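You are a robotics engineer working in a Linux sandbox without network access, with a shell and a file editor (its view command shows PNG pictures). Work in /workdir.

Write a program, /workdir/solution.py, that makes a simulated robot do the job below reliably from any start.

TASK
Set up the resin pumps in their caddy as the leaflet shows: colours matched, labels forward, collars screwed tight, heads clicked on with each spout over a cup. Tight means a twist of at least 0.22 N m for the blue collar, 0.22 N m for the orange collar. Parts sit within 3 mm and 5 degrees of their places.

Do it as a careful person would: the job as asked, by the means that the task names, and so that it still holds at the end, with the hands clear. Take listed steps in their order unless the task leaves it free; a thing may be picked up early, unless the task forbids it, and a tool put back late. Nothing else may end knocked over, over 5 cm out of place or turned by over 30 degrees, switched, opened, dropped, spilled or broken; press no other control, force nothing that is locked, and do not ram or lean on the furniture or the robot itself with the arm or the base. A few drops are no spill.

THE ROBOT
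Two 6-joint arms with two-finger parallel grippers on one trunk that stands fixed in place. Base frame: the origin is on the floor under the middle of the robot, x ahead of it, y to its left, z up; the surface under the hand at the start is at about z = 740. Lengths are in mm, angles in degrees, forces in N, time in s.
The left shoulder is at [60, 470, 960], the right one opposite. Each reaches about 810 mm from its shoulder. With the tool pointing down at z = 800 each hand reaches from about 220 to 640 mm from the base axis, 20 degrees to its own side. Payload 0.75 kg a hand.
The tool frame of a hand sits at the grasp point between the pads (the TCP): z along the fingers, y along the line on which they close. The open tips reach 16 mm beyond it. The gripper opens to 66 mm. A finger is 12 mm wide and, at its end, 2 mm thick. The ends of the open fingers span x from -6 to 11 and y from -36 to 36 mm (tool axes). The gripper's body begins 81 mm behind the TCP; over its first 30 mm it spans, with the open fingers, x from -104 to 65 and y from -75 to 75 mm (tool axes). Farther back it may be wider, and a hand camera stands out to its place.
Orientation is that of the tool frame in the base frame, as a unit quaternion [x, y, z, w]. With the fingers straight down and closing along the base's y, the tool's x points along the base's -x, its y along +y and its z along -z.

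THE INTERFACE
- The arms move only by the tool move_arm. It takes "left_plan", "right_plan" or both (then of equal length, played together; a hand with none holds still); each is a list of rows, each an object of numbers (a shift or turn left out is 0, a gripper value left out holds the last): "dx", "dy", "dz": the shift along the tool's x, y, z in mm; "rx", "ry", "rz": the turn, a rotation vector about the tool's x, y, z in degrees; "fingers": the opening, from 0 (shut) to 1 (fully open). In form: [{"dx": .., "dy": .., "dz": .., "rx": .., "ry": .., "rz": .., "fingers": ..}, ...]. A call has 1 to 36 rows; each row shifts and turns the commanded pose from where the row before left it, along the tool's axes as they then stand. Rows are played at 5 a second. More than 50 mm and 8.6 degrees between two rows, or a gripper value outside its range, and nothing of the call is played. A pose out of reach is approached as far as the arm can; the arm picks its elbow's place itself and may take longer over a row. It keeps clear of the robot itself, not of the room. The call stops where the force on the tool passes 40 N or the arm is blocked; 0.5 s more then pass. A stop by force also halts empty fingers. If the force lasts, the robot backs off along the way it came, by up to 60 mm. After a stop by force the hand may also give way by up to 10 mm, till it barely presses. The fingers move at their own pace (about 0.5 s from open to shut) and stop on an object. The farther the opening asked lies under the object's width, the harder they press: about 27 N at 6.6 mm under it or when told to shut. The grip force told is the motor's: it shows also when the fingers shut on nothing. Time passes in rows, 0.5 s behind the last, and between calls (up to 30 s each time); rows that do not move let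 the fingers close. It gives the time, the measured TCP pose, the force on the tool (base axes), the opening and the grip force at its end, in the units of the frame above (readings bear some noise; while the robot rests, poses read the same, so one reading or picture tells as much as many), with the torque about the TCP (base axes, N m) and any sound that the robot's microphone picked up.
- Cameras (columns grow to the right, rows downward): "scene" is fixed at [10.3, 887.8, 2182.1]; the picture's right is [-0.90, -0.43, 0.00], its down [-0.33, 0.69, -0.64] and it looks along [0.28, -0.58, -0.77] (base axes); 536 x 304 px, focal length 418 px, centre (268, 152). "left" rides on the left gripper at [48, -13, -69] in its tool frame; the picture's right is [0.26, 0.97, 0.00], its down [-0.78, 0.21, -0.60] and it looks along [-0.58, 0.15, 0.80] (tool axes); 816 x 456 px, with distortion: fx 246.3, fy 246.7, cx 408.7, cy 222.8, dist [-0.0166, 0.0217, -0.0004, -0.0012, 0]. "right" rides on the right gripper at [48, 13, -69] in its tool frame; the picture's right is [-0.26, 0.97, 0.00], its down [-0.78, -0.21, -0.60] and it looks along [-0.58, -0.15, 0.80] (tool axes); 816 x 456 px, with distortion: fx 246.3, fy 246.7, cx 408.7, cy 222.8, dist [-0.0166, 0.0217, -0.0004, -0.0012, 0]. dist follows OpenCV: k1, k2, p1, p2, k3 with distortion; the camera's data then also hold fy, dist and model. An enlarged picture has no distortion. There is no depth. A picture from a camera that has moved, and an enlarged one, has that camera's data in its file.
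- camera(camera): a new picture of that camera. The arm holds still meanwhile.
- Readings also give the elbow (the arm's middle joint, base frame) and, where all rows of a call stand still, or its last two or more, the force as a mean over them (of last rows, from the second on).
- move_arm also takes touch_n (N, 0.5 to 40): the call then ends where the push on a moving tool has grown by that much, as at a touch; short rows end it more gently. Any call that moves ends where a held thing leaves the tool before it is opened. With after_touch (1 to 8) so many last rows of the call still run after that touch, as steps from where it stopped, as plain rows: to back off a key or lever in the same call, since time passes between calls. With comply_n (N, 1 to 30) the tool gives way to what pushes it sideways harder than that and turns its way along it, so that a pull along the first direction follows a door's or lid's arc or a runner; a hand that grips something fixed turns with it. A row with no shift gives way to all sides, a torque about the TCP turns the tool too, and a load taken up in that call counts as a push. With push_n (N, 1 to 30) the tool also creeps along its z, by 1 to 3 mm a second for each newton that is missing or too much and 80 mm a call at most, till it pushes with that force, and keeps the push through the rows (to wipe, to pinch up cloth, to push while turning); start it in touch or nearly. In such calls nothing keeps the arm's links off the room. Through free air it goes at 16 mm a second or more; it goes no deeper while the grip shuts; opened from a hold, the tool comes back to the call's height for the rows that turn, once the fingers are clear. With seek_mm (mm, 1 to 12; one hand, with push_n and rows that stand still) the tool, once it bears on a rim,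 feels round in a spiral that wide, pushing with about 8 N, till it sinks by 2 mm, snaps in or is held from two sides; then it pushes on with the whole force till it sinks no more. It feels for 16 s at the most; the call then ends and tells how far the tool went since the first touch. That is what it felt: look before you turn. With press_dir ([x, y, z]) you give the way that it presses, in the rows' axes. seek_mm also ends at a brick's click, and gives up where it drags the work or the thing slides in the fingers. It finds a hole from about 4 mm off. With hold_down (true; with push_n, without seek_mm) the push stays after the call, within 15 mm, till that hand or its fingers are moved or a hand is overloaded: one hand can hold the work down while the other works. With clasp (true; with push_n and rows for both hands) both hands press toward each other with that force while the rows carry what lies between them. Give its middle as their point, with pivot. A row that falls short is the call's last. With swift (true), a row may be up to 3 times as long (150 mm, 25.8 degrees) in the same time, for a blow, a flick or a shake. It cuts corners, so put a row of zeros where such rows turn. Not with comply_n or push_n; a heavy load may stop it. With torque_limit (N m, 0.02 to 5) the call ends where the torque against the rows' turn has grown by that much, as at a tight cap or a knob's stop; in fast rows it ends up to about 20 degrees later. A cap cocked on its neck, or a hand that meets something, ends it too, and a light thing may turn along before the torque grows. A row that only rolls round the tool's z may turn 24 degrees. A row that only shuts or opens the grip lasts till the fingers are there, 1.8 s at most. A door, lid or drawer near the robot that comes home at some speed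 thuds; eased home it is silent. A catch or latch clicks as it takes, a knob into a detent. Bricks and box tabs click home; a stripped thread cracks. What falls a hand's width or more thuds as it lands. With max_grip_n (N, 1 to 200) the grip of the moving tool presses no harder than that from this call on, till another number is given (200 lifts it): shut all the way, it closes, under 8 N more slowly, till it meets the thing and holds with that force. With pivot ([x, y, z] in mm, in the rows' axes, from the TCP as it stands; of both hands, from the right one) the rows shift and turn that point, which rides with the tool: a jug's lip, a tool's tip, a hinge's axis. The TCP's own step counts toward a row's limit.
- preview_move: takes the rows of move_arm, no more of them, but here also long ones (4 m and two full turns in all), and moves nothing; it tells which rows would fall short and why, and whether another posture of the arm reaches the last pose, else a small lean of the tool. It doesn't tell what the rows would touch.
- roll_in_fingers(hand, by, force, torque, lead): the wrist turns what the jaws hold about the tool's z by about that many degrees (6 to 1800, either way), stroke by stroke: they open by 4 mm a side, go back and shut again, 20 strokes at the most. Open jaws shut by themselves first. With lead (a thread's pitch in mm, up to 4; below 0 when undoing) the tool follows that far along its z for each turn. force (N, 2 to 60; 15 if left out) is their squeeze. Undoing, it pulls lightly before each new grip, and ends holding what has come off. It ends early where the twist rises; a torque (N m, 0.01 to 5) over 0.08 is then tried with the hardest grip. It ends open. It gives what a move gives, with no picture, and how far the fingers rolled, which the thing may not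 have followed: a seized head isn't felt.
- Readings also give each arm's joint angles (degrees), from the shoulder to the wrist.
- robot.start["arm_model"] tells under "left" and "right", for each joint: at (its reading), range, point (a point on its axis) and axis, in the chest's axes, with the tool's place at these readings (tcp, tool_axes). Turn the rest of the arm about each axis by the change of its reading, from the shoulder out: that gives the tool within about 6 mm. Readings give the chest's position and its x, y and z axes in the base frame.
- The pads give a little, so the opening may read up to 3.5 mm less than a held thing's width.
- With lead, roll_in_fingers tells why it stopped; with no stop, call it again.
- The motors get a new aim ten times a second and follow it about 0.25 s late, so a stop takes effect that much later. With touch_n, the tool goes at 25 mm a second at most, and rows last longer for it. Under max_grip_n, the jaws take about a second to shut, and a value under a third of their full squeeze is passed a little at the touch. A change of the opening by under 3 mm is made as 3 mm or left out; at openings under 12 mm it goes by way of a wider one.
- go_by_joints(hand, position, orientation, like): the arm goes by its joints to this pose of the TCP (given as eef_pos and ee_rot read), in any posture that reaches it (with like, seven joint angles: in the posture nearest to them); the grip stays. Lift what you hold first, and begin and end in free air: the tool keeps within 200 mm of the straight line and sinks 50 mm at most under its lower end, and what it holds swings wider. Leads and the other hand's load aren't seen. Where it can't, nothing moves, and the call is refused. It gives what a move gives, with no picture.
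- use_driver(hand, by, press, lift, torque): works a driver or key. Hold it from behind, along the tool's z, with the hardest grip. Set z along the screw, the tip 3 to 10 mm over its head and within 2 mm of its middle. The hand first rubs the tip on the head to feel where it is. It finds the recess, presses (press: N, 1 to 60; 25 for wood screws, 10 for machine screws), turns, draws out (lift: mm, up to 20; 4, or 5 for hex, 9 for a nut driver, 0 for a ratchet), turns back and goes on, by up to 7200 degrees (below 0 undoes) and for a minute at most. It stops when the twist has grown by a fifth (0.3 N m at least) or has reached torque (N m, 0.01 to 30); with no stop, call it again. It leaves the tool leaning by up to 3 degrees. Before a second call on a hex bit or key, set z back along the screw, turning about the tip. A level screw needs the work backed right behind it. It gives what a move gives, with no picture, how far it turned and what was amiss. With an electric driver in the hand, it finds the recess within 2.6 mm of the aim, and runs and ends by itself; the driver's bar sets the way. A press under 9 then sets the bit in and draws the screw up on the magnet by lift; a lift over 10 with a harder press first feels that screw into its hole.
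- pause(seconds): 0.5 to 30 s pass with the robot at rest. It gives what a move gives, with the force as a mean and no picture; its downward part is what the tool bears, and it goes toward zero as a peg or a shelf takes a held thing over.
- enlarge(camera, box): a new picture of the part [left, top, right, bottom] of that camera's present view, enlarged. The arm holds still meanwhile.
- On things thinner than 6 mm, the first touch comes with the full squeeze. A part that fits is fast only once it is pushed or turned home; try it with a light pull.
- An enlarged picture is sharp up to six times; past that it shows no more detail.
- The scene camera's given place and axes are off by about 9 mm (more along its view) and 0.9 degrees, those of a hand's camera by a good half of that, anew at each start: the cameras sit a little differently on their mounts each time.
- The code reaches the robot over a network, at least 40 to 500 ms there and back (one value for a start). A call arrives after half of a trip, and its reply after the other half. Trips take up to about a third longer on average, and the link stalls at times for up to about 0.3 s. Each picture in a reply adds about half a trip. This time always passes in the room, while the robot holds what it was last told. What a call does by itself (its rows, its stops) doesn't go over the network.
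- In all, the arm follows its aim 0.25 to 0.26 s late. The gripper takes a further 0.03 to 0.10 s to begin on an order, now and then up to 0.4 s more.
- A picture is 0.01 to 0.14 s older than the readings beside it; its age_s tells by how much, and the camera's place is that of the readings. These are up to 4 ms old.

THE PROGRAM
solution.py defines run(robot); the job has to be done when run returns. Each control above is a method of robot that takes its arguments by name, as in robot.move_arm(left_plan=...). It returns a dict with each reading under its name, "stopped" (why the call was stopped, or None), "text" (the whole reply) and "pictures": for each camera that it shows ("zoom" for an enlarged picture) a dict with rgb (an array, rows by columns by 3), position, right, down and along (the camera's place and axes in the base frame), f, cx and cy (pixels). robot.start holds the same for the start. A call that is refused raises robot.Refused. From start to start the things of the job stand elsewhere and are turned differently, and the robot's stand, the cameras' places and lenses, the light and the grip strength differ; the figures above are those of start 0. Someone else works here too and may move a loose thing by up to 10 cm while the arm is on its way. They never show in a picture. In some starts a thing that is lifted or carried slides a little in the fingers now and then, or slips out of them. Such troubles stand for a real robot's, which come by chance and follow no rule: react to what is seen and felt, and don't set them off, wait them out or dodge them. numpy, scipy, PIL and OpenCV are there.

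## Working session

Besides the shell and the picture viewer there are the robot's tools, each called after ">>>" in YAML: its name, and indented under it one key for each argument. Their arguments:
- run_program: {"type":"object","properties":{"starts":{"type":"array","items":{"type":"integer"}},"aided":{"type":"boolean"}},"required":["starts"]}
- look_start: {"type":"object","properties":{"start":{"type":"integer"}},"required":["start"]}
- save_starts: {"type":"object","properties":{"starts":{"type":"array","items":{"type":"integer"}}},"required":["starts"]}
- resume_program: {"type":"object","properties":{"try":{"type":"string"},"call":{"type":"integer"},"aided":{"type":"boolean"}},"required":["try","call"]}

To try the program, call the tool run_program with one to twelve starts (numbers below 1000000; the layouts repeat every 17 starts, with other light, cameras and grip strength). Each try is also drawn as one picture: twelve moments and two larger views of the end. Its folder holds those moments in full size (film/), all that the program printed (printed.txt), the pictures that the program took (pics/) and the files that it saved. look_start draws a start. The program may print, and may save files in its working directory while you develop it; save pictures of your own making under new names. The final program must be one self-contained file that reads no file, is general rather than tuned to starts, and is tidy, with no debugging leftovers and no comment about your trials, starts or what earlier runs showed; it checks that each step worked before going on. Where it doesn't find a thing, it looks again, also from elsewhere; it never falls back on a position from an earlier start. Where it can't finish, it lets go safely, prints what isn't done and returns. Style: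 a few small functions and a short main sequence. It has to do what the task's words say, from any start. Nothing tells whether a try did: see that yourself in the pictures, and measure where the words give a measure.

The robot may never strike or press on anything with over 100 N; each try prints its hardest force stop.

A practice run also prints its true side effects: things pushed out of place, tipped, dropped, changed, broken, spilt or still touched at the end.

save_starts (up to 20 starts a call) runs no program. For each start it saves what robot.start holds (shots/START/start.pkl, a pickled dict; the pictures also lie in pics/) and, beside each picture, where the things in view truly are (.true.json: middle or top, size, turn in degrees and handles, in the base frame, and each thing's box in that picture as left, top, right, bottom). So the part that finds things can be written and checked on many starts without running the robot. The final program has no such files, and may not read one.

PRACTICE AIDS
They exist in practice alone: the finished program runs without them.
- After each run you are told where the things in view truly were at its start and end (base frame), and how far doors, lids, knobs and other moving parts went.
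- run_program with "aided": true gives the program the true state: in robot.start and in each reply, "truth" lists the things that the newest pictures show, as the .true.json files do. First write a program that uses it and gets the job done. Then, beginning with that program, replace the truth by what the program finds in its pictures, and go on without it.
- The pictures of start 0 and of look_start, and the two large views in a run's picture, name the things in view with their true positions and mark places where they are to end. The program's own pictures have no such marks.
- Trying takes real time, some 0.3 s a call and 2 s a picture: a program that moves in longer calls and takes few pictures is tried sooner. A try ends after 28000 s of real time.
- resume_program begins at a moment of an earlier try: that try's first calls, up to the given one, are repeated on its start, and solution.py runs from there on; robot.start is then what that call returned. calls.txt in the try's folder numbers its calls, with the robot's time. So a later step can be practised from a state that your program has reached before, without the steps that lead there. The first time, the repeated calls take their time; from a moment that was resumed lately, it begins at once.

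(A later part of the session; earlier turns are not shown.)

>>> run_program:
  starts: [68,69,70,71,72,73,74,75,76,77,78,79]
  aided: true

```text
start 68: the program ran to its end; ended at 1881 s after 976 calls; force stops 1, the hardest at 46 N; side effects: none; picture: runs/039_start68/film.png
truly, at the start (base frame, mm): pump caddy middle [482.0, -96.0, 760.0], turned -165.0 degrees; square resin bottle middle [627.0, 120.0, 812.0], turned -43.0 degrees; blue pump middle [621.0, -404.0, 830.0], turned -87.0 degrees; dosing cup middle [490.0, 148.0, 769.0], turned -107.0 degrees; square hardener bottle middle [512.0, 238.0, 812.0], turned -83.0 degrees; orange pump middle [616.0, -324.0, 830.0], turned -87.0 degrees; dosing cup middle [399.0, 272.0, 756.0], turned 65.0 degrees; blue collar middle [421.0, -298.0, 754.0], turned 157.0 degrees; blue pump head middle [514.0, -355.0, 771.0], turned 93.0 degrees; orange collar middle [432.0, -445.0, 755.0], turned 174.0 degrees; orange pump head middle [537.0, -470.0, 753.0], turned -111.0 degrees; bottle board middle [531.0, 173.0, 744.0], turned -97.0 degrees; pump board middle [543.0, -368.0, 806.0], turned -87.0 degrees
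truly, at the end (base frame, mm): pump caddy middle [330.0, -72.0, 760.0], turned 179.0 degrees; square resin bottle middle [385.0, -101.0, 820.0], turned 178.0 degrees; dosing cup middle [386.0, -41.0, 777.0], turned -165.0 degrees; square hardener bottle middle [275.0, -98.0, 820.0], turned 178.0 degrees; dosing cup middle [276.0, -39.0, 777.0], turned 121.0 degrees; blue collar middle [385.0, -101.0, 880.0], turned -49.0 degrees; blue pump head middle [386.0, -75.0, 921.0], turned 179.0 degrees; orange collar middle [275.0, -98.0, 880.0], turned -101.0 degrees; orange pump head middle [276.0, -72.0, 921.0], turned 177.0 degrees; pump board middle [542.0, -369.0, 806.0], turned -86.0 degrees
the left hand ran into something
the blue cup is not where it was
the blue cup is not where it was
All done.

start 69: the program ran to its end; ended at 1624 s after 948 calls; force stops 0; side effects: none; picture: runs/039_start69/film.png
truly, at the start (base frame, mm): pump caddy middle [535.0, -86.0, 760.0], turned -87.0 degrees; square resin bottle middle [691.0, 128.0, 768.0], turned -94.0 degrees; blue pump middle [540.0, -423.0, 830.0], turned -98.0 degrees; dosing cup middle [372.0, 95.0, 756.0], turned 79.0 degrees; square hardener bottle middle [417.0, 208.0, 812.0], turned 36.0 degrees; orange pump middle [551.0, -343.0, 830.0], turned -98.0 degrees; dosing cup middle [494.0, 193.0, 769.0], turned 168.0 degrees; blue collar middle [495.0, -413.0, 757.0], turned -9.0 degrees; blue pump head middle [327.0, -396.0, 753.0], turned -77.0 degrees; orange collar middle [400.0, -319.0, 757.0], turned 132.0 degrees; orange pump head middle [399.0, -522.0, 752.0], turned -107.0 degrees; pump board middle [471.0, -373.0, 806.0], turned -98.0 degrees; bottle board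 middle [516.0, 150.0, 744.0], turned -91.0 degrees
truly, at the end (base frame, mm): pump caddy middle [352.0, -80.0, 760.0], turned -179.0 degrees; square resin bottle middle [408.0, -107.0, 820.0], turned -180.0 degrees; blue pump middle [408.0, -107.0, 842.0], turned -59.0 degrees; dosing cup middle [409.0, -46.0, 777.0], turned 121.0 degrees; square hardener bottle middle [298.0, -109.0, 820.0], turned -180.0 degrees; orange pump middle [298.0, -109.0, 842.0], turned -75.0 degrees; dosing cup middle [299.0, -46.0, 777.0], turned 95.0 degrees; blue collar middle [408.0, -107.0, 880.0], turned -40.0 degrees; blue pump head middle [408.0, -81.0, 921.0], turned -179.0 degrees; orange collar middle [298.0, -109.0, 880.0], turned 166.0 degrees; orange pump head middle [297.0, -83.0, 921.0], turned -178.0 degrees; pump board middle [471.0, -373.0, 806.0], turned -98.0 degrees
the caddy is not where it was
All done.

start 70: the program ran to its end; ended at 1606 s after 755 calls; force stops 0; side effects: none; picture: runs/039_start70/film.png
truly, at the start (base frame, mm): pump caddy middle [625.0, -94.0, 760.0], turned -103.0 degrees; square resin bottle middle [670.0, 126.0, 812.0], turned 176.0 degrees; blue pump middle [642.0, -388.0, 830.0], turned -93.0 degrees; dosing cup middle [456.0, 58.0, 769.0], turned -93.0 degrees; square hardener bottle middle [610.0, 238.0, 812.0], turned -111.0 degrees; orange pump middle [647.0, -308.0, 830.0], turned -93.0 degrees; dosing cup middle [497.0, 142.0, 769.0], turned 81.0 degrees; blue collar middle [634.0, -446.0, 757.0], turned 133.0 degrees; blue pump head middle [501.0, -327.0, 758.0], turned -123.0 degrees; orange collar middle [458.0, -250.0, 754.0], turned -85.0 degrees; orange pump head middle [558.0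, -413.0, 758.0], turned 108.0 degrees; bottle board middle [562.0, 154.0, 744.0], turned -90.0 degrees; pump board middle [570.0, -343.0, 806.0], turned -93.0 degrees
truly, at the end (base frame, mm): pump caddy middle [329.0, -69.0, 760.0], turned -178.0 degrees; square resin bottle middle [384.0, -95.0, 820.0], turned -179.0 degrees; dosing cup middle [384.0, -31.0, 777.0], turned -152.0 degrees; square hardener bottle middle [275.0, -99.0, 820.0], turned -178.0 degrees; orange pump middle [275.0, -98.0, 842.0], turned -76.0 degrees; dosing cup middle [273.0, -39.0, 777.0], turned -2.0 degrees; blue collar middle [384.0, -95.0, 880.0], turned -94.0 degrees; blue pump head middle [384.0, -69.0, 921.0], turned 180.0 degrees; orange collar middle [275.0, -99.0, 880.0], turned 104.0 degrees; orange pump head middle [275.0, -72.0, 921.0], turned -180.0 degrees; pump board middle [570.0, -343.0, 806.0], turned -93.0 degrees
All done.

start 71: the program ran to its end; ended at 2212 s after 1013 calls; force stops 0; side effects: none; picture: runs/039_start71/film.png
truly, at the start (base frame, mm): pump caddy middle [537.0, -101.0, 760.0], turned -89.0 degrees; square resin bottle middle [479.0, 187.0, 812.0], turned 87.0 degrees; blue pump middle [598.0, -381.0, 830.0], turned -86.0 degrees; dosing cup middle [462.0, 64.0, 769.0], turned -40.0 degrees; square hardener bottle middle [619.0, 232.0, 812.0], turned 50.0 degrees; orange pump middle [594.0, -301.0, 830.0], turned -86.0 degrees; dosing cup middle [371.0, 195.0, 756.0], turned 50.0 degrees; blue collar middle [421.0, -449.0, 754.0], turned -71.0 degrees; blue pump head middle [501.0, -381.0, 760.0], turned -71.0 degrees; orange collar middle [514.0, -271.0, 757.0], turned -67.0 degrees; orange pump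 head middle [496.0, -408.0, 771.0], turned 94.0 degrees; bottle board middle [507.0, 154.0, 744.0], turned -97.0 degrees; pump board middle [521.0, -346.0, 806.0], turned -86.0 degrees
truly, at the end (base frame, mm): pump caddy middle [321.0, -86.0, 760.0], turned -171.0 degrees; square resin bottle middle [380.0, -104.0, 820.0], turned -171.0 degrees; dosing cup middle [369.0, -45.0, 777.0], turned -89.0 degrees; square hardener bottle middle [271.0, -121.0, 820.0], turned -172.0 degrees; dosing cup middle [260.0, -61.0, 777.0], turned 90.0 degrees; blue collar middle [380.0, -104.0, 880.0], turned 43.0 degrees; blue pump head middle [375.0, -78.0, 921.0], turned -169.0 degrees; orange collar middle [271.0, -121.0, 880.0], turned 172.0 degrees; orange pump head middle [266.0, -95.0, 921.0], turned -169.0 degrees
the orange pump does not show in the fingers
the orange head is not where it was
the orange cup cannot be set down as it is held
All done.

start 72: the program ran to its end; ended at 1441 s after 761 calls; force stops 0; side effects: none; picture: runs/039_start72/film.png
truly, at the start (base frame, mm): pump caddy middle [536.0, -50.0, 760.0], turned -10.0 degrees; square resin bottle middle [586.0, 122.0, 812.0], turned 122.0 degrees; blue pump middle [621.0, -330.0, 830.0], turned -85.0 degrees; dosing cup middle [423.0, 140.0, 769.0], turned 19.0 degrees; square hardener bottle middle [529.0, 219.0, 812.0], turned -13.0 degrees; orange pump middle [614.0, -250.0, 830.0], turned -85.0 degrees; dosing cup middle [435.0, 273.0, 769.0], turned -27.0 degrees; blue collar middle [562.0, -188.0, 755.0], turned -146.0 degrees; blue pump head middle [491.0, -297.0, 758.0], turned 94.0 degrees; orange collar middle [420.0, -234.0, 755.0], turned -176.0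 degrees; orange pump head middle [519.0, -359.0, 771.0], turned 95.0 degrees; pump board middle [542.0, -296.0, 806.0], turned -85.0 degrees; bottle board middle [512.0, 212.0, 744.0], turned -102.0 degrees
truly, at the end (base frame, mm): pump caddy middle [331.0, -72.0, 760.0], turned 179.0 degrees; square resin bottle middle [386.0, -101.0, 820.0], turned 178.0 degrees; dosing cup middle [386.0, -37.0, 777.0], turned -40.0 degrees; square hardener bottle middle [275.0, -99.0, 820.0], turned 178.0 degrees; orange pump middle [276.0, -100.0, 842.0], turned -77.0 degrees; dosing cup middle [276.0, -39.0, 777.0], turned -73.0 degrees; blue collar middle [386.0, -101.0, 880.0], turned 142.0 degrees; blue pump head middle [386.0, -74.0, 921.0], turned 180.0 degrees; orange collar middle [275.0, -99.0, 880.0], turned -57.0 degrees; orange pump head middle [277.0, -74.0, 921.0], turned 178.0 degrees; pump board middle [542.0, -296.0, 806.0], turned -85.0 degrees; bottle board middle [512.0, 212.0, 744.0], turned -102.0 degrees
All done.

start 73: the program ran to its end; ended at 1431 s after 786 calls; force stops 0; side effects: none; picture: runs/039_start73/film.png
truly, at the start (base frame, mm): pump caddy middle [518.0, -95.0, 760.0], turned -90.0 degrees; square resin bottle middle [664.0, 181.0, 768.0], turned -8.0 degrees; blue pump middle [570.0, -397.0, 830.0], turned -88.0 degrees; dosing cup middle [460.0, 141.0, 769.0], turned 104.0 degrees; square hardener bottle middle [470.0, 251.0, 812.0], turned -117.0 degrees; orange pump middle [568.0, -317.0, 830.0], turned -88.0 degrees; dosing cup middle [563.0, 91.0, 769.0], turned 45.0 degrees; blue collar middle [520.0, -268.0, 757.0], turned -35.0 degrees; blue pump head middle [378.0, -377.0, 752.0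], turned 174.0 degrees; orange collar middle [609.0, -450.0, 754.0], turned 21.0 degrees; orange pump head middle [441.0, -513.0, 752.0], turned -67.0 degrees; pump board middle [494.0, -359.0, 806.0], turned -88.0 degrees; bottle board middle [467.0, 161.0, 744.0], turned -71.0 degrees
truly, at the end (base frame, mm): pump caddy middle [337.0, -81.0, 760.0], turned 179.0 degrees; square resin bottle middle [391.0, -109.0, 820.0], turned 179.0 degrees; dosing cup middle [390.0, -48.0, 777.0], turned 103.0 degrees; square hardener bottle middle [281.0, -108.0, 820.0], turned 178.0 degrees; dosing cup middle [283.0, -46.0, 777.0], turned 12.0 degrees; blue collar middle [391.0, -109.0, 880.0], turned 129.0 degrees; blue pump head middle [392.0, -83.0, 921.0], turned 178.0 degrees; orange collar middle [281.0, -108.0, 880.0], turned 68.0 degrees; orange pump head middle [282.0, -81.0, 921.0], turned 179.0 degrees; pump board middle [493.0, -359.0, 806.0], turned -88.0 degrees
All done.

start 74: the program ran to its end; ended at 1530 s after 834 calls; force stops 4, the hardest at 40 N; side effects: none; picture: runs/039_start74/film.png
truly, at the start (base frame, mm): pump caddy middle [576.0, -98.0, 760.0], turned 84.0 degrees; square resin bottle middle [550.0, 118.0, 812.0], turned -60.0 degrees; blue pump middle [595.0, -391.0, 830.0], turned -93.0 degrees; dosing cup middle [451.0, 126.0, 769.0], turned 10.0 degrees; square hardener bottle middle [617.0, 224.0, 812.0], turned -111.0 degrees; orange pump middle [599.0, -311.0, 830.0], turned -93.0 degrees; dosing cup middle [448.0, 220.0, 769.0], turned -8.0 degrees; blue collar middle [535.0, -282.0, 757.0], turned -93.0 degrees; blue pump head middle [501.0, -366.0, 758.0], turned 99.0 degrees; orange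 collar middle [400.0, -409.0, 754.0], turned -21.0 degrees; orange pump head middle [506.0, -443.0, 755.0], turned -63.0 degrees; bottle board middle [517.0, 140.0, 744.0], turned -92.0 degrees
truly, at the end (base frame, mm): pump caddy middle [336.0, -81.0, 760.0], turned -179.0 degrees; square resin bottle middle [392.0, -108.0, 820.0], turned -180.0 degrees; dosing cup middle [393.0, -46.0, 777.0], turned -54.0 degrees; square hardener bottle middle [281.0, -110.0, 820.0], turned -178.0 degrees; dosing cup middle [281.0, -48.0, 777.0], turned -38.0 degrees; blue collar middle [392.0, -108.0, 880.0], turned 54.0 degrees; blue pump head middle [392.0, -81.0, 921.0], turned -180.0 degrees; orange collar middle [281.0, -110.0, 880.0], turned 73.0 degrees; orange pump head middle [282.0, -83.0, 921.0], turned 179.0 degrees; pump board middle [522.0, -351.0, 806.0], turned -92.0 degrees
the caddy is not where it was
All done.

start 75: the program ran to its end; ended at 1470 s after 811 calls; force stops 0; side effects: none; picture: runs/039_start75/film.png
truly, at the start (base frame, mm): pump caddy middle [518.0, -95.0, 760.0], turned -90.0 degrees; square resin bottle middle [618.0, 80.0, 812.0], turned 1.0 degrees; blue pump middle [593.0, -394.0, 830.0], turned -86.0 degrees; dosing cup middle [474.0, 147.0, 769.0], turned -172.0 degrees; square hardener bottle middle [571.0, 215.0, 812.0], turned -114.0 degrees; orange pump middle [588.0, -314.0, 830.0], turned -86.0 degrees; dosing cup middle [457.0, 255.0, 769.0], turned -179.0 degrees; blue collar middle [625.0, -253.0, 753.0], turned -168.0 degrees; blue pump head middle [537.0, -407.0, 758.0], turned 180.0 degrees; orange collar middle [401.0, -379.0, 755.0], turned 128.0 degrees; orange pump head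 middle [454.0, -493.0, 753.0], turned -16.0 degrees; pump board middle [516.0, -359.0, 806.0], turned -86.0 degrees; bottle board middle [538.0, 168.0, 744.0], turned -91.0 degrees
truly, at the end (base frame, mm): pump caddy middle [344.0, -91.0, 760.0], turned 179.0 degrees; square resin bottle middle [399.0, -120.0, 820.0], turned 179.0 degrees; dosing cup middle [402.0, -58.0, 777.0], turned 124.0 degrees; square hardener bottle middle [289.0, -117.0, 820.0], turned 178.0 degrees; dosing cup middle [292.0, -56.0, 777.0], turned 149.0 degrees; blue collar middle [399.0, -120.0, 880.0], turned 103.0 degrees; blue pump head middle [399.0, -94.0, 921.0], turned 179.0 degrees; orange collar middle [289.0, -117.0, 880.0], turned -118.0 degrees; orange pump head middle [289.0, -91.0, 921.0], turned -180.0 degrees; pump board middle [514.0, -358.0, 806.0], turned -87.0 degrees
All done.

start 76: the program ran to its end; ended at 1469 s after 834 calls; force stops 0; side effects: none; picture: runs/039_start76/film.png
truly, at the start (base frame, mm): pump caddy middle [518.0, -95.0, 760.0], turned -90.0 degrees; square resin bottle middle [599.0, 62.0, 812.0], turned 75.0 degrees; blue pump middle [587.0, -401.0, 830.0], turned -91.0 degrees; dosing cup middle [472.0, 66.0, 769.0], turned -104.0 degrees; square hardener bottle middle [531.0, 345.0, 768.0], turned -89.0 degrees; orange pump middle [589.0, -321.0, 830.0], turned -91.0 degrees; dosing cup middle [371.0, 257.0, 756.0], turned -96.0 degrees; blue collar middle [406.0, -361.0, 757.0], turned -135.0 degrees; blue pump head middle [514.0, -355.0, 768.0], turned -118.0 degrees; orange collar middle [465.0, -261.0, 757.0], turned 126.0 degrees; orange pump head middle [427.0, -524.0, 752.0], turned 102.0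 degrees; pump board middle [513.0, -360.0, 806.0], turned -91.0 degrees; bottle board middle [518.0, 150.0, 744.0], turned -90.0 degrees
truly, at the end (base frame, mm): pump caddy middle [323.0, -76.0, 760.0], turned -174.0 degrees; square resin bottle middle [380.0, -98.0, 820.0], turned -175.0 degrees; dosing cup middle [375.0, -37.0, 777.0], turned -169.0 degrees; square hardener bottle middle [271.0, -110.0, 820.0], turned -175.0 degrees; dosing cup middle [266.0, -48.0, 777.0], turned 35.0 degrees; blue collar middle [380.0, -98.0, 880.0], turned -169.0 degrees; blue pump head middle [379.0, -72.0, 920.0], turned -174.0 degrees; orange collar middle [271.0, -110.0, 880.0], turned -26.0 degrees; orange pump head middle [270.0, -84.0, 921.0], turned -176.0 degrees; pump board middle [513.0, -360.0, 806.0], turned -91.0 degrees
All done.

start 77: the program ran to its end; ended at 1381 s after 795 calls; force stops 0; side effects: none; picture: runs/039_start77/film.png
truly, at the start (base frame, mm): pump caddy middle [584.0, -39.0, 760.0], turned 20.0 degrees; square resin bottle middle [550.0, 172.0, 812.0], turned 172.0 degrees; blue pump middle [632.0, -344.0, 830.0], turned -97.0 degrees; dosing cup middle [442.0, 242.0, 756.0], turned 117.0 degrees; square hardener bottle middle [651.0, 312.0, 809.0], turned -133.0 degrees; orange pump middle [641.0, -265.0, 830.0], turned -97.0 degrees; dosing cup middle [523.0, 307.0, 769.0], turned -54.0 degrees; blue collar middle [466.0, -394.0, 754.0], turned -111.0 degrees; blue pump head middle [535.0, -278.0, 771.0], turned 83.0 degrees; orange collar middle [462.0, -236.0, 757.0], turned 99.0 degrees; orange pump head middle [500.0, -330.0, 758.0], turned -127.0 degrees; bottle board middle [584.0, 202.0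, 744.0], turned -100.0 degrees
truly, at the end (base frame, mm): pump caddy middle [336.0, -72.0, 760.0], turned -179.0 degrees; square resin bottle middle [391.0, -99.0, 820.0], turned 180.0 degrees; dosing cup middle [392.0, -37.0, 777.0], turned -109.0 degrees; square hardener bottle middle [282.0, -101.0, 820.0], turned -180.0 degrees; orange pump middle [282.0, -100.0, 842.0], turned -89.0 degrees; dosing cup middle [282.0, -41.0, 777.0], turned -130.0 degrees; blue collar middle [391.0, -99.0, 880.0], turned 167.0 degrees; blue pump head middle [390.0, -74.0, 921.0], turned -177.0 degrees; orange collar middle [282.0, -101.0, 880.0], turned 176.0 degrees; orange pump head middle [282.0, -74.0, 921.0], turned 179.0 degrees; pump board middle [562.0, -310.0, 806.0], turned -92.0 degrees
All done.

start 78: the program ran to its end; ended at 1229 s after 727 calls; force stops 0; side effects: none; picture: runs/039_start78/film.png
truly, at the start (base frame, mm): pump caddy middle [547.0, -99.0, 760.0], turned -93.0 degrees; square resin bottle middle [470.0, 165.0, 812.0], turned -145.0 degrees; blue pump middle [589.0, -403.0, 830.0], turned -86.0 degrees; dosing cup middle [405.0, 74.0, 769.0], turned 103.0 degrees; square hardener bottle middle [552.0, 252.0, 812.0], turned 139.0 degrees; orange pump middle [584.0, -323.0, 830.0], turned -86.0 degrees; dosing cup middle [438.0, 281.0, 756.0], turned -168.0 degrees; blue collar middle [619.0, -269.0, 754.0], turned -168.0 degrees; blue pump head middle [412.0, -385.0, 758.0], turned 19.0 degrees; orange collar middle [399.0, -290.0, 757.0], turned 70.0 degrees; orange pump head middle [558.0, -497.0, 753.0], turned 20.0 degrees; pump board middle [512.0, -368.0, 806.0], turned -86.0 degrees; bottle board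 middle [501.0, 157.0, 744.0], turned -80.0 degrees
truly, at the end (base frame, mm): pump caddy middle [319.0, -70.0, 760.0], turned -179.0 degrees; square resin bottle middle [375.0, -96.0, 820.0], turned -179.0 degrees; blue pump middle [589.0, -403.0, 830.0], turned -86.0 degrees; dosing cup middle [405.0, 74.0, 769.0], turned 103.0 degrees; square hardener bottle middle [242.0, 52.0, 804.0], turned 90.0 degrees; orange pump middle [584.0, -323.0, 830.0], turned -86.0 degrees; dosing cup middle [438.0, 281.0, 756.0], turned -168.0 degrees; blue collar middle [619.0, -269.0, 754.0], turned -168.0 degrees; blue pump head middle [412.0, -385.0, 758.0], turned 19.0 degrees; orange collar middle [399.0, -290.0, 757.0], turned 70.0 degrees; orange pump head middle [558.0, -497.0, 753.0], turned 20.0 degrees; pump board middle [512.0, -368.0, 806.0], turned -86.0 degrees
the blue bottle cannot be set down as it is held
the blue bottle does not go into its place
the orange bottle does not go into its place
the orange bottle does not go into its place
Not done: bottles in their pockets, blue pump in its bottle, orange pump in its bottle, blue collar tight, orange collar tight, blue head clicked on, orange head clicked on, cup under the blue spout, cup under the orange spout, last look

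start 79: the program ran to its end; ended at 1344 s after 745 calls; force stops 0; side effects: none; picture: runs/039_start79/film.png
truly, at the start (base frame, mm): pump caddy middle [570.0, -106.0, 760.0], turned -90.0 degrees; square resin bottle middle [579.0, 102.0, 812.0], turned -85.0 degrees; blue pump middle [595.0, -378.0, 830.0], turned -85.0 degrees; dosing cup middle [474.0, 111.0, 769.0], turned -56.0 degrees; square hardener bottle middle [495.0, 236.0, 812.0], turned 156.0 degrees; orange pump middle [588.0, -298.0, 830.0], turned -85.0 degrees; dosing cup middle [415.0, 212.0, 769.0], turned -12.0 degrees; blue collar middle [402.0, -257.0, 754.0], turned -13.0 degrees; blue pump head middle [368.0, -458.0, 752.0], turned -138.0 degrees; orange collar middle [602.0, -443.0, 755.0], turned 12.0 degrees; orange pump head middle [515.0, -401.0, 769.0], turned -64.0 degrees; bottle board middle [507.0, 137.0, 744.0], turned -94.0 degrees; pump board middle [516.0, -344.0, 806.0], turned -85.0 degrees; leaflet middle [762.0, -18.0, 873.0], turned -89.0 degrees
truly, at the end (base frame, mm): pump caddy middle [311.0, -66.0, 760.0], turned -179.0 degrees; square resin bottle middle [366.0, -94.0, 820.0], turned 180.0 degrees; dosing cup middle [366.0, -32.0, 777.0], turned -171.0 degrees; square hardener bottle middle [256.0, -95.0, 820.0], turned -180.0 degrees; orange pump middle [257.0, -95.0, 842.0], turned -60.0 degrees; dosing cup middle [255.0, -34.0, 777.0], turned -56.0 degrees; blue collar middle [366.0, -94.0, 880.0], turned 149.0 degrees; blue pump head middle [366.0, -68.0, 921.0], turned -179.0 degrees; orange collar middle [256.0, -95.0, 880.0], turned 77.0 degrees; orange pump head middle [257.0, -69.0, 921.0], turned 180.0 degrees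; pump board middle [516.0, -344.0, 806.0], turned -85.0 degrees
All done.
```

```bash
cd /workdir; dev/brief 039; W=150 dev/lg 039_start78 130 330 | grep -v "PIC\|fine" | head -190
```

```text
039_start68 [217] replan blue bottle  8; [721] replan blue cup  8; [732] STOP at 46 N; [732] !! settle the left hand ran into something; [764] replan blue cup  8; [802] replan blue cup  8; [847] replan blue cup  8; [851] !! pick_up the blue cup is not where it was; calls 975 drags 1
039_start69 [116] STOP  arm was blocked; the commanded pose is now the measured one; [125] !! drag_caddy the caddy is not where it was; [273] replan bottle  8; [305] replan orange bottle  8; calls 948 drags 3
039_start70 [110] LEFT; [125] LEFT; calls 755 drags 4
039_start71 [155] replan blue bottle  8; [241] replan bottle  8; [273] replan orange bottle  8; [392] !! set_down the orange pump does not show in the fingers; [423] !! set_down the rack is not where it was; [815] replan orange head  8; [815] replan orange head  0; [815] replan orange head  -4; [815] >> draw_out orange head; [817] !! draw_out the orange head is not where it was; [930] !! set_down the orange cup cannot be set down as it is held; calls 1012 drags 1
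039_start72 [85] LEFT; [196] again orange bottle  8; calls 761 drags 2
039_start73 [84] STOP  arm was blocked; the commanded pose is now the measured one; calls 786 drags 2
039_start74 [83] STOP  arm was blocked; the commanded pose is now the measured one; [92] !! drag_caddy the caddy is not where it was; [127] STOP at 40 N; [140] STOP at 40 N; [156] STOP at 40 N; [170] STOP at 40 N; calls 833 drags 7
039_start75 [194] replan blue bottle  8; [339] replan blue collar  8; [339] replan blue collar  0; [339] replan blue collar  -4; [339] >> draw_out blue collar; [357] again blue collar  -4; [366] replan blue collar  8; calls 809 drags 1
039_start76 [137] replan orange bottle  8; [223] replan bottle  8; [256] replan blue bottle  8; [648] heard: pop; calls 834 drags 1
039_start77 [596] heard: pop; calls 795 drags 2
039_start78 [85] STOP  arm was blocked; the commanded pose is now the measured one; [207] again blue bottle  8; [240] again blue bottle  8; [241] !! set_down the blue bottle cannot be set down as it is held; [329] again blue bottle  8; [354] again blue bottle  8; [380] again blue bottle  8; [381] !! set_down the blue bottle does not go into its place; [513] again orange bottle  8; [539] again orange bottle  8; [566] again orange bottle  8; [567] !! set_down the orange bottle does not go into its place; [655] again orange bottle  8; [681] again orange bottle  8; [707] again orange bottle  8; [708] !! set_down the orange bottle does not go into its place; calls 727 drags 2
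039_start79 [102] STOP  arm was blocked; the commanded pose is now the measured one; calls 745 drags 2
[130] left 34 [429.6, 162.2, 890.3] F [-1.7, 5.2, 3.6] w 47.0 
[131] left 3 [425.7, 161.4, 889.9] F [3.1, -6.3, -4.2] w 47.0 
[132] blue bottle q 0.87 seen 0.87 chi 15 [-1.8 0.6 -0.5] tilt 1/0 yaw 35/-145
[133] left 5 [439.3, 159.3, 885.4] F [-4.0, 5.5, 2.0] w 47.0 
[134] left 3 [443.2, 159.5, 878.8] F [-4.7, 4.1, 4.0] w 47.0 
[135] blue bottle q 0.89 seen 0.81 chi 3 [-2. 0.6 -0.5] tilt 1/0 yaw 36/-145
[136] left 4 [442.5, 161.1, 885.6] F [5.1, -5.6, -5.4] w 47.0 
[137] left 4 [443.1, 160.2, 879.4] F [-3.3, 6.2, 3.0] w 47.0 
[138] left 5 [465.2, 158.7, 867.6] F [-4.4, 4.3, 4.5] w 47.0 
[139] left 3 [465.3, 160.3, 867.6] F [4.1, -6.4, -2.9] w 47.0 
[140] left 3 [464.9, 161.5, 867.6] F [3.1, -6.4, -2.0] w 47.0 
[141] left 3 [464.3, 162.0, 867.8] F [3.0, -5.7, -1.5] w 47.0 
[142] left 3 [464.2, 162.2, 867.8] F [2.6, -2.9, -0.7] w 47.0 
[143] left 2 {'max_grip_n': 200} [464.3, 162.0, 867.8] F [2.9, -5.7, -0.5] w 26.9 
[144] left 8 [461.5, 166.2, 901.0] F [0.4, 0.2, -9.7] w 26.9 
[145] blue bottle q 0.97 seen 0.58 chi 4 [-2.2 0.9 -1.2] tilt 1/1 yaw 36/-144
[145] >> set_down left 
[146] left 17 [368.5, -98.3, 916.4] F [0.7, -0.1, 0.5] w 26.9 
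[147] blue bottle q 0.98 seen 0.64 chi 0 [-2. -0.1 -1.7] tilt 1/1 yaw 1/-179
[147] >> call_watcher left 
[148] right 20 [405.2, -155.5, 825.3] F [-6.6, -2.8, 3.1] w 66.0 
[149] blue bottle q 0.98 seen 0.64 chi 0 [-2.6 0.6 -1.2] tilt 1/1 yaw 1/-179
[150] blue bottle q 0.82 seen 0.98 chi 3 [-2.2 1.4 -0.8] tilt 1/1 yaw 1/-179
[150] caddy q 0.99 seen 0.06 chi 3 [-2.2 1.5 0. ] tilt 0/0 yaw -179/-179
[150] caddy q 0.72 seen 0.69 chi 8 [-2.3 1.1 -0. ] tilt 0/0 yaw -179/-179
[150] SITS vague blue bottle [-0.1 0.3 0. ]
[151] left 6 [369.7, -96.6, 923.6] F [3.2, -12.2, -9.0] w 26.9 
[152] left 5 [369.8, -97.9, 920.5] F [-2.5, 9.5, -0.5] w 26.9 
[153] blue bottle q 0.97 seen 0.64 chi 0 [-2. 1.5 -0.5] tilt 0/0 yaw 1/-179
[154] blue bottle q 0.86 seen 0.97 chi 3 [-1. 1.7 -0. ] tilt 0/0 yaw 2/-179
[154] caddy q 1.00 seen 0.09 chi 4 [-2.2 1.2 -0. ] tilt 0/0 yaw -179/-179
[154] caddy q 0.68 seen 0.77 chi 2 [-2.3 1.1 -0. ] tilt 0/0 yaw -179/-179
[155] left 4 [368.5, -95.7, 912.0] F [1.0, -0.6, -0.1] w 26.9 
[156] left 4 [369.1, -99.1, 904.8] F [-3.1, 8.1, 0.0] w 26.9 
[157] blue bottle q 0.97 seen 0.64 chi 0 [-2. 1.8 -1.1] tilt 0/0 yaw 1/-179
[158] blue bottle q 0.91 seen 0.97 chi 3 [-2.2 1.7 -0.9] tilt 0/0 yaw 1/-179
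[158] caddy q 1.00 seen 0.06 chi 4 [-2.3 1.3 -0. ] tilt 0/0 yaw -179/-179
[158] caddy q 0.75 seen 0.60 chi 5 [-2.5 1.3 -0. ] tilt 0/0 yaw -179/-179
[159] left 3 [369.7, -98.0, 904.2] F [-3.3, 12.6, -1.3] w 26.9 
[160] left 3 [369.8, -98.1, 901.3] F [-2.1, 9.6, -0.2] w 26.9 
[161] left 3 [369.4, -100.5, 900.4] F [-1.3, 5.4, 0.6] w 26.9 
[162] left 3 [369.2, -99.3, 898.8] F [-0.8, 5.4, -1.6] w 26.9 
[163] left 3 [369.0, -98.9, 894.2] F [-1.9, 4.7, -0.2] w 26.9 
[164] left 3 [368.9, -99.0, 890.3] F [-2.9, 10.4, 1.0] w 26.9 
[165] left 3 [369.1, -99.2, 888.7] F [-2.1, 8.0, -0.3] w 26.9 
[166] left 3 [370.3, -99.6, 886.9] F [-2.1, 4.4, 0.5] w 26.9 
[167] left 3 [370.2, -99.5, 883.2] F [-2.3, 8.4, 0.1] w 26.9 
[168] left 3 [370.8, -99.7, 881.4] F [-1.9, 6.6, -0.1] w 26.9 
[169] left 3 [370.9, -99.7, 878.9] F [-2.4, 5.0, 0.6] w 26.9 
[170] left 3 [371.3, -99.9, 877.6] F [-1.5, 6.0, 2.2] w 26.9 
[171] left 3 [372.0, -100.4, 877.8] F [-3.3, 10.2, 5.4] w 26.9 
[172] left 3 [372.8, -101.0, 878.2] F [-4.8, 12.9, 6.3] w 26.9 
[172] >> wiggle left 
[173] left 27 [374.0, -102.3, 878.4] F [0.8, 2.5, 3.6] w 26.9 
[174] left 4 [373.3, -102.1, 878.2] F [2.0, -2.1, -0.7] w 26.9 
[174] << ease_down 8.1
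[175] left 9 [371.1, -100.7, 917.2] F [1.6, -0.5, -8.7] w 26.9 
[176] right 21 [266.6, -484.4, 1003.1] F [4.7, 0.0, 2.1] w 66.0 
[177] left 3 [369.0, -98.0, 915.2] F [4.9, -13.5, -8.5] w 26.9 
[178] blue bottle q 0.88 seen 0.63 chi 2 [-1.9 1.5 -0.8] tilt 3/3 yaw 1/-179
[178] >> call_watcher left 
[179] right 16 [409.7, -166.4, 813.5] F [-6.8, -4.1, 2.9] w 66.0 
[180] blue bottle q 0.88 seen 0.63 chi 0 [-1.5 1.6 -0.9] tilt 3/3 yaw 2/-179
[181] blue bottle q 0.95 seen 0.20 chi 1 [-1.5 0.9 -0.1] tilt 3/3 yaw 1/-179
[181] caddy q 0.99 seen 0.05 chi 3 [-2.6 0.9 0. ] tilt 0/0 yaw -179/-179
[181] caddy q 0.78 seen 0.45 chi 5 [-2.3 1. -0. ] tilt 0/0 yaw -179/-179
[181] SITS vague blue bottle [-0.1 0.2 0. ]
[182] left 3 [369.6, -96.0, 923.6] F [5.2, -12.6, -7.7] w 26.9 
[183] left 4 [368.3, -99.5, 919.2] F [-2.5, 10.8, -0.7] w 26.9 
[184] blue bottle q 0.88 seen 0.63 chi 0 [-1.7 1.5 -0.2] tilt 0/0 yaw 1/-179
[185] blue bottle q 0.96 seen 0.19 chi 1 [-1.7 1.4 0.4] tilt 0/0 yaw 1/-179
[185] caddy q 1.00 seen 0.07 chi 6 [-2.3 1. -0. ] tilt 0/0 yaw -179/-179
[185] caddy q 0.78 seen 0.44 chi 3 [-2.2 1. -0. ] tilt 0/0 yaw -179/-179
[186] left 5 [369.6, -94.8, 910.3] F [-0.7, -1.7, -1.4] w 26.9 
[187] left 4 [371.2, -96.6, 903.7] F [-3.1, 8.6, -1.0] w 26.9 
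[188] blue bottle q 0.88 seen 0.63 chi 0 [-1.2 1. -0.9] tilt 0/0 yaw 1/-179
[189] blue bottle q 0.88 seen 0.33 chi 2 [-1.4 1.8 -1.2] tilt 0/0 yaw 1/-179
[189] caddy q 0.99 seen 0.08 chi 2 [-2.1 1.1 -0. ] tilt 0/0 yaw -179/-179
[189] caddy q 0.79 seen 0.41 chi 1 [-2.1 1.1 -0. ] tilt 0/0 yaw -179/-179
[190] left 3 [369.5, -97.5, 901.8] F [-2.9, 9.8, -1.7] w 26.9 
[191] left 3 [369.5, -98.3, 897.8] F [-3.4, 10.7, -0.5] w 26.9 
[192] left 3 [369.9, -98.3, 898.5] F [-2.1, 9.4, -1.3] w 26.9 
[193] left 3 [371.2, -98.6, 897.7] F [-2.5, 10.9, 0.9] w 26.9 
[194] left 3 [371.5, -98.8, 897.8] F [-2.9, 9.3, 2.0] w 26.9 
[195] left 3 [372.6, -99.6, 898.1] F [-3.4, 9.9, 4.0] w 26.9 
[195] >> wiggle left 
[196] left 28 [372.7, -99.8, 890.9] F [0.3, 1.2, -2.6] w 26.9 
[197] left 3 [372.7, -99.9, 890.8] F [-0.3, 3.8, 0.5] w 26.9 
[198] left 3 [372.9, -99.7, 888.7] F [-0.6, 2.8, 1.0] w 26.9 
[199] left 3 [373.0, -99.7, 886.5] F [-1.4, 3.6, 0.5] w 26.9 
[200] left 3 [373.2, -99.9, 883.9] F [-0.1, 1.9, 1.0] w 26.9 
[201] left 3 [373.3, -99.9, 880.9] F [0.2, 2.1, 0.7] w 26.9 
[202] left 3 [373.1, -100.0, 877.8] F [-1.2, 2.2, 1.1] w 26.9 
[203] left 3 [372.7, -99.8, 877.7] F [-2.1, 9.6, 3.0] w 26.9 
[204] left 3 [372.8, -100.1, 877.7] F [-2.7, 10.4, 5.9] w 26.9 
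[205] left 3 [373.3, -100.5, 877.7] F [-4.9, 10.5, 8.4] w 27.1 
[206] left 3 [374.1, -101.0, 878.0] F [-4.2, 12.6, 9.7] w 27.1 
[207] left 5 [374.3, -100.9, 878.1] F [-2.9, 7.9, 2.2] w 27.1 
[207] << ease_down 8.0
[208] left 8 [372.9, -98.6, 909.0] F [2.0, -4.1, -9.5] w 27.1 
[209] right 16 [267.5, -479.4, 1000.9] F [5.6, 0.5, 1.7] w 66.0 
[210] left 3 [370.6, -98.1, 916.5] F [5.8, -12.6, -9.3] w 27.1 
[211] blue bottle q 0.81 seen 0.59 chi 4 [-1.8 1.7 -1.5] tilt 4/4 yaw 1/-180
[211] >> call_watcher left 
[212] right 19 [356.0, -165.2, 825.6] F [1.4, 0.9, 1.9] w 66.0 
[213] blue bottle q 0.80 seen 0.59 chi 0 [-1.5 0.7 -0.9] tilt 4/4 yaw 1/-180
[214] blue bottle q 0.58 seen 0.81 chi 1 [-1.3 1.3 -1.6] tilt 4/4 yaw 1/-180
[214] caddy q 0.94 seen 0.03 chi 2 [-2.2 1.5 -0. ] tilt 0/0 yaw -179/-179
[214] caddy q 0.77 seen 0.44 chi 8 [-2.5 2. -0.1] tilt 0/0 yaw -179/-179
[214] SITS vague blue bottle [0. 0.3 0. ]
[215] left 4 [366.4, -96.2, 924.5] F [5.2, -13.3, -8.1] w 27.1 
[216] left 5 [369.7, -97.6, 920.6] F [-4.5, 11.3, -1.0] w 27.1 
[217] blue bottle q 0.82 seen 0.59 chi 0 [-2. 1.5 -2. ] tilt 0/0 yaw 1/-179
[218] blue bottle q 0.73 seen 0.83 chi 3 [-2.2 1.6 -1.9] tilt 0/0 yaw 1/-179
[218] caddy q 0.96 seen 0.09 chi 5 [-2.6 2. -0.1] tilt 0/0 yaw -179/-179
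[218] caddy q 0.79 seen 0.45 chi 2 [-2.7 2. -0.1] tilt 0/0 yaw -179/-179
[219] left 4 [369.1, -94.5, 911.9] F [1.1, -2.7, -0.3] w 27.1 
[220] left 4 [368.0, -98.6, 905.8] F [-1.9, 8.1, -0.4] w 27.1 
[221] blue bottle q 0.81 seen 0.58 chi 0 [-2.3 2.1 -1.3] tilt 0/1 yaw 1/-180
[222] blue bottle q 0.69 seen 0.85 chi 1 [-2.2 2.2 -1.5] tilt 0/1 yaw 1/-180
[222] caddy q 0.90 seen 0.06 chi 5 [-2.6 2.1 -0.1] tilt 0/0 yaw -179/-179
[222] caddy q 0.77 seen 0.39 chi 1 [-2.6 2.1 -0.1] tilt 0/0 yaw -179/-179
[223] left 3 [368.4, -97.6, 905.9] F [-2.2, 8.4, -0.5] w 27.1 
[224] left 3 [368.2, -97.8, 903.3] F [-3.1, 8.2, 0.9] w 27.1 
[225] left 3 [368.7, -97.3, 898.9] F [-2.6, 10.2, -0.2] w 27.1 
[226] left 3 [369.0, -99.7, 901.9] F [-1.7, 6.2, -0.3] w 27.1 
[227] left 3 [369.0, -98.4, 899.9] F [-1.6, 8.1, -1.0] w 27.1 
[228] left 3 [369.7, -97.7, 896.8] F [-2.7, 9.4, 1.0] w 27.1 
[229] left 3 [369.8, -97.9, 896.7] F [-3.5, 10.1, 3.0] w 27.1 
[230] left 3 [370.8, -98.5, 896.7] F [-2.9, 8.7, 3.2] w 27.1 
[231] left 3 [371.2, -99.4, 897.1] F [-3.5, 12.4, 6.4] w 27.1 
[231] >> wiggle left 
[232] left 29 [370.7, -99.3, 886.3] F [-1.0, 4.1, 0.1] w 27.1 
[233] left 3 [370.3, -99.0, 884.6] F [-2.5, 10.9, -1.0] w 27.1 
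[234] left 3 [370.7, -99.2, 881.7] F [-1.7, 8.6, 1.0] w 27.1 
[235] left 3 [370.6, -99.0, 879.5] F [-2.8, 8.5, 1.9] w 27.1 
[236] left 3 [370.7, -99.1, 877.6] F [-2.3, 7.2, 0.8] w 27.1 
[237] left 3 [371.0, -99.3, 877.3] F [-4.0, 10.8, 3.3] w 27.1 
[238] left 3 [371.7, -99.8, 877.5] F [-4.2, 10.5, 5.1] w 26.9 
[239] left 3 [372.2, -100.3, 877.7] F [-4.9, 11.1, 6.9] w 26.8 
[240] left 5 [373.1, -100.5, 877.8] F [0.1, 0.3, -0.4] w 26.8 
[240] << ease_down 6.5
[241] left 9 [367.7, -101.5, 918.0] F [1.7, -3.4, -9.1] w 26.7 
[241] !! set_down the blue bottle cannot be set down as it is held
[241] !! install the blue bottle cannot be set down as it is held
[241] >> recover
[242] left 6 [367.6, -100.5, 961.8] F [0.8, -0.2, -9.1] w 26.6 
[242] >> set_down left 
[243] right 20 [269.4, -481.1, 999.2] F [1.3, 1.1, -4.2] w 66.0 
[244] left 36 [262.1, 154.0, 951.0] F [6.4, -7.6, -4.8] w 25.9 
[245] left 15 [256.4, 119.9, 885.5] F [-6.6, 4.8, -1.5] w 25.9 
[246] blue bottle q 0.97 seen 0.67 chi 0 [-1.9 -0.3 0.5] tilt 16/15 yaw -118/62
[246] << refit 1
[247] left 6 [247.6, 120.5, 878.0] F [0.3, -0.6, -8.7] w 25.9 
[248] blue bottle q 0.96 seen 0.67 chi 0 [-1.7 -0.3 0.9] tilt 1/1 yaw -135/45
[249] left 4 [251.7, 118.7, 888.9] F [-1.7, -0.5, -8.8] w 25.9 
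[250] left 4 [249.1, 120.8, 882.2] F [2.5, -3.1, -1.5] w 25.9 
[251] blue bottle q 0.97 seen 0.67 chi 0 [-1.7 0.3 0.5] tilt 0/1 yaw -135/45
[252] left 4 [251.5, 118.5, 871.9] F [-6.8, 5.4, -1.1] w 25.9 
[253] left 4 [250.4, 119.6, 863.0] F [0.8, -0.4, -0.4] w 25.9 
[254] blue bottle q 0.97 seen 0.67 chi 0 [-1.3 0.3 0.4] tilt 0/1 yaw -135/45
[255] left 3 [250.0, 120.0, 860.8] F [2.5, -2.4, -1.6] w 25.9 
[256] left 3 [250.1, 120.1, 860.5] F [1.3, -1.3, 2.2] w 25.9 
[257] left 3 [250.2, 119.7, 860.3] F [0.7, 0.2, 5.3] w 25.9 
[258] left 3 [251.1, 120.1, 860.2] F [-3.3, 3.7, 9.6] w 25.9 
[258] >> wiggle left 
[259] left 25 [250.4, 119.3, 860.1] F [-1.4, 4.5, 8.7] w 25.9 
[260] left 3 [250.5, 119.2, 860.1] F [-2.1, 4.8, 13.1] w 25.9 
[261] left 6 [251.5, 118.8, 859.9] F [6.0, -5.6, -1.4] w 25.9 
[261] << ease_down 7.3
[261] >> let_go left 46.9
[262] left 2 [251.5, 118.5, 859.9] F [2.3, -2.4, 0.3] w 46.8 
[263] left 6 [284.6, 124.9, 888.1] F [-2.0, 0.7, -3.9] w 46.8 
[263] >> install blue bottle
[263] >> locate blue bottle 1
[264] left 5 [315.1, 134.0, 899.1] F [7.0, -5.8, -1.7] w 65.8 
[265] blue bottle q 0.86 seen 1.00 chi 0 [-0.6 1.5 0.9] tilt 1/0 yaw -135/45
[265] SITS blue bottle [246.1 -13.9 0.5 -136.3]
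[265] >> plan_transfer blue bottle 8
[265] << plan 2.4 left w27.4 h330 lean40 at[-5.6 3.2 126.7] None [371.9 -94.9 756.3] cpu 0.0
[265] >> pick_up blue bottle 
[266] left 25 [284.8, 129.5, 898.1] F [-0.6, 1.9, 2.2] w 47.9 
[267] blue bottle q 0.83 seen 0.80 chi 0 [-5.7 -2.2 4.3] tilt 1/0 yaw -135/45
[267] << refit 1
[268] left 4 [277.6, 123.3, 887.1] F [1.9, -1.1, 1.8] w 47.9 
[269] left 4 [269.4, 123.1, 883.5] F [8.4, -6.7, -3.2] w 47.9 
[270] blue bottle q 0.80 seen 0.73 chi 0 [-5.5 -2.2 4.3] tilt 1/0 yaw -135/45
[271] left 4 [275.4, 124.6, 889.0] F [-2.3, -1.1, -4.7] w 47.9 
[272] left 4 [268.9, 121.8, 884.1] F [7.7, -6.5, -2.0] w 47.9 
[273] left 6 [254.2, 117.5, 867.9] F [1.7, -0.1, 2.6] w 47.9 
```

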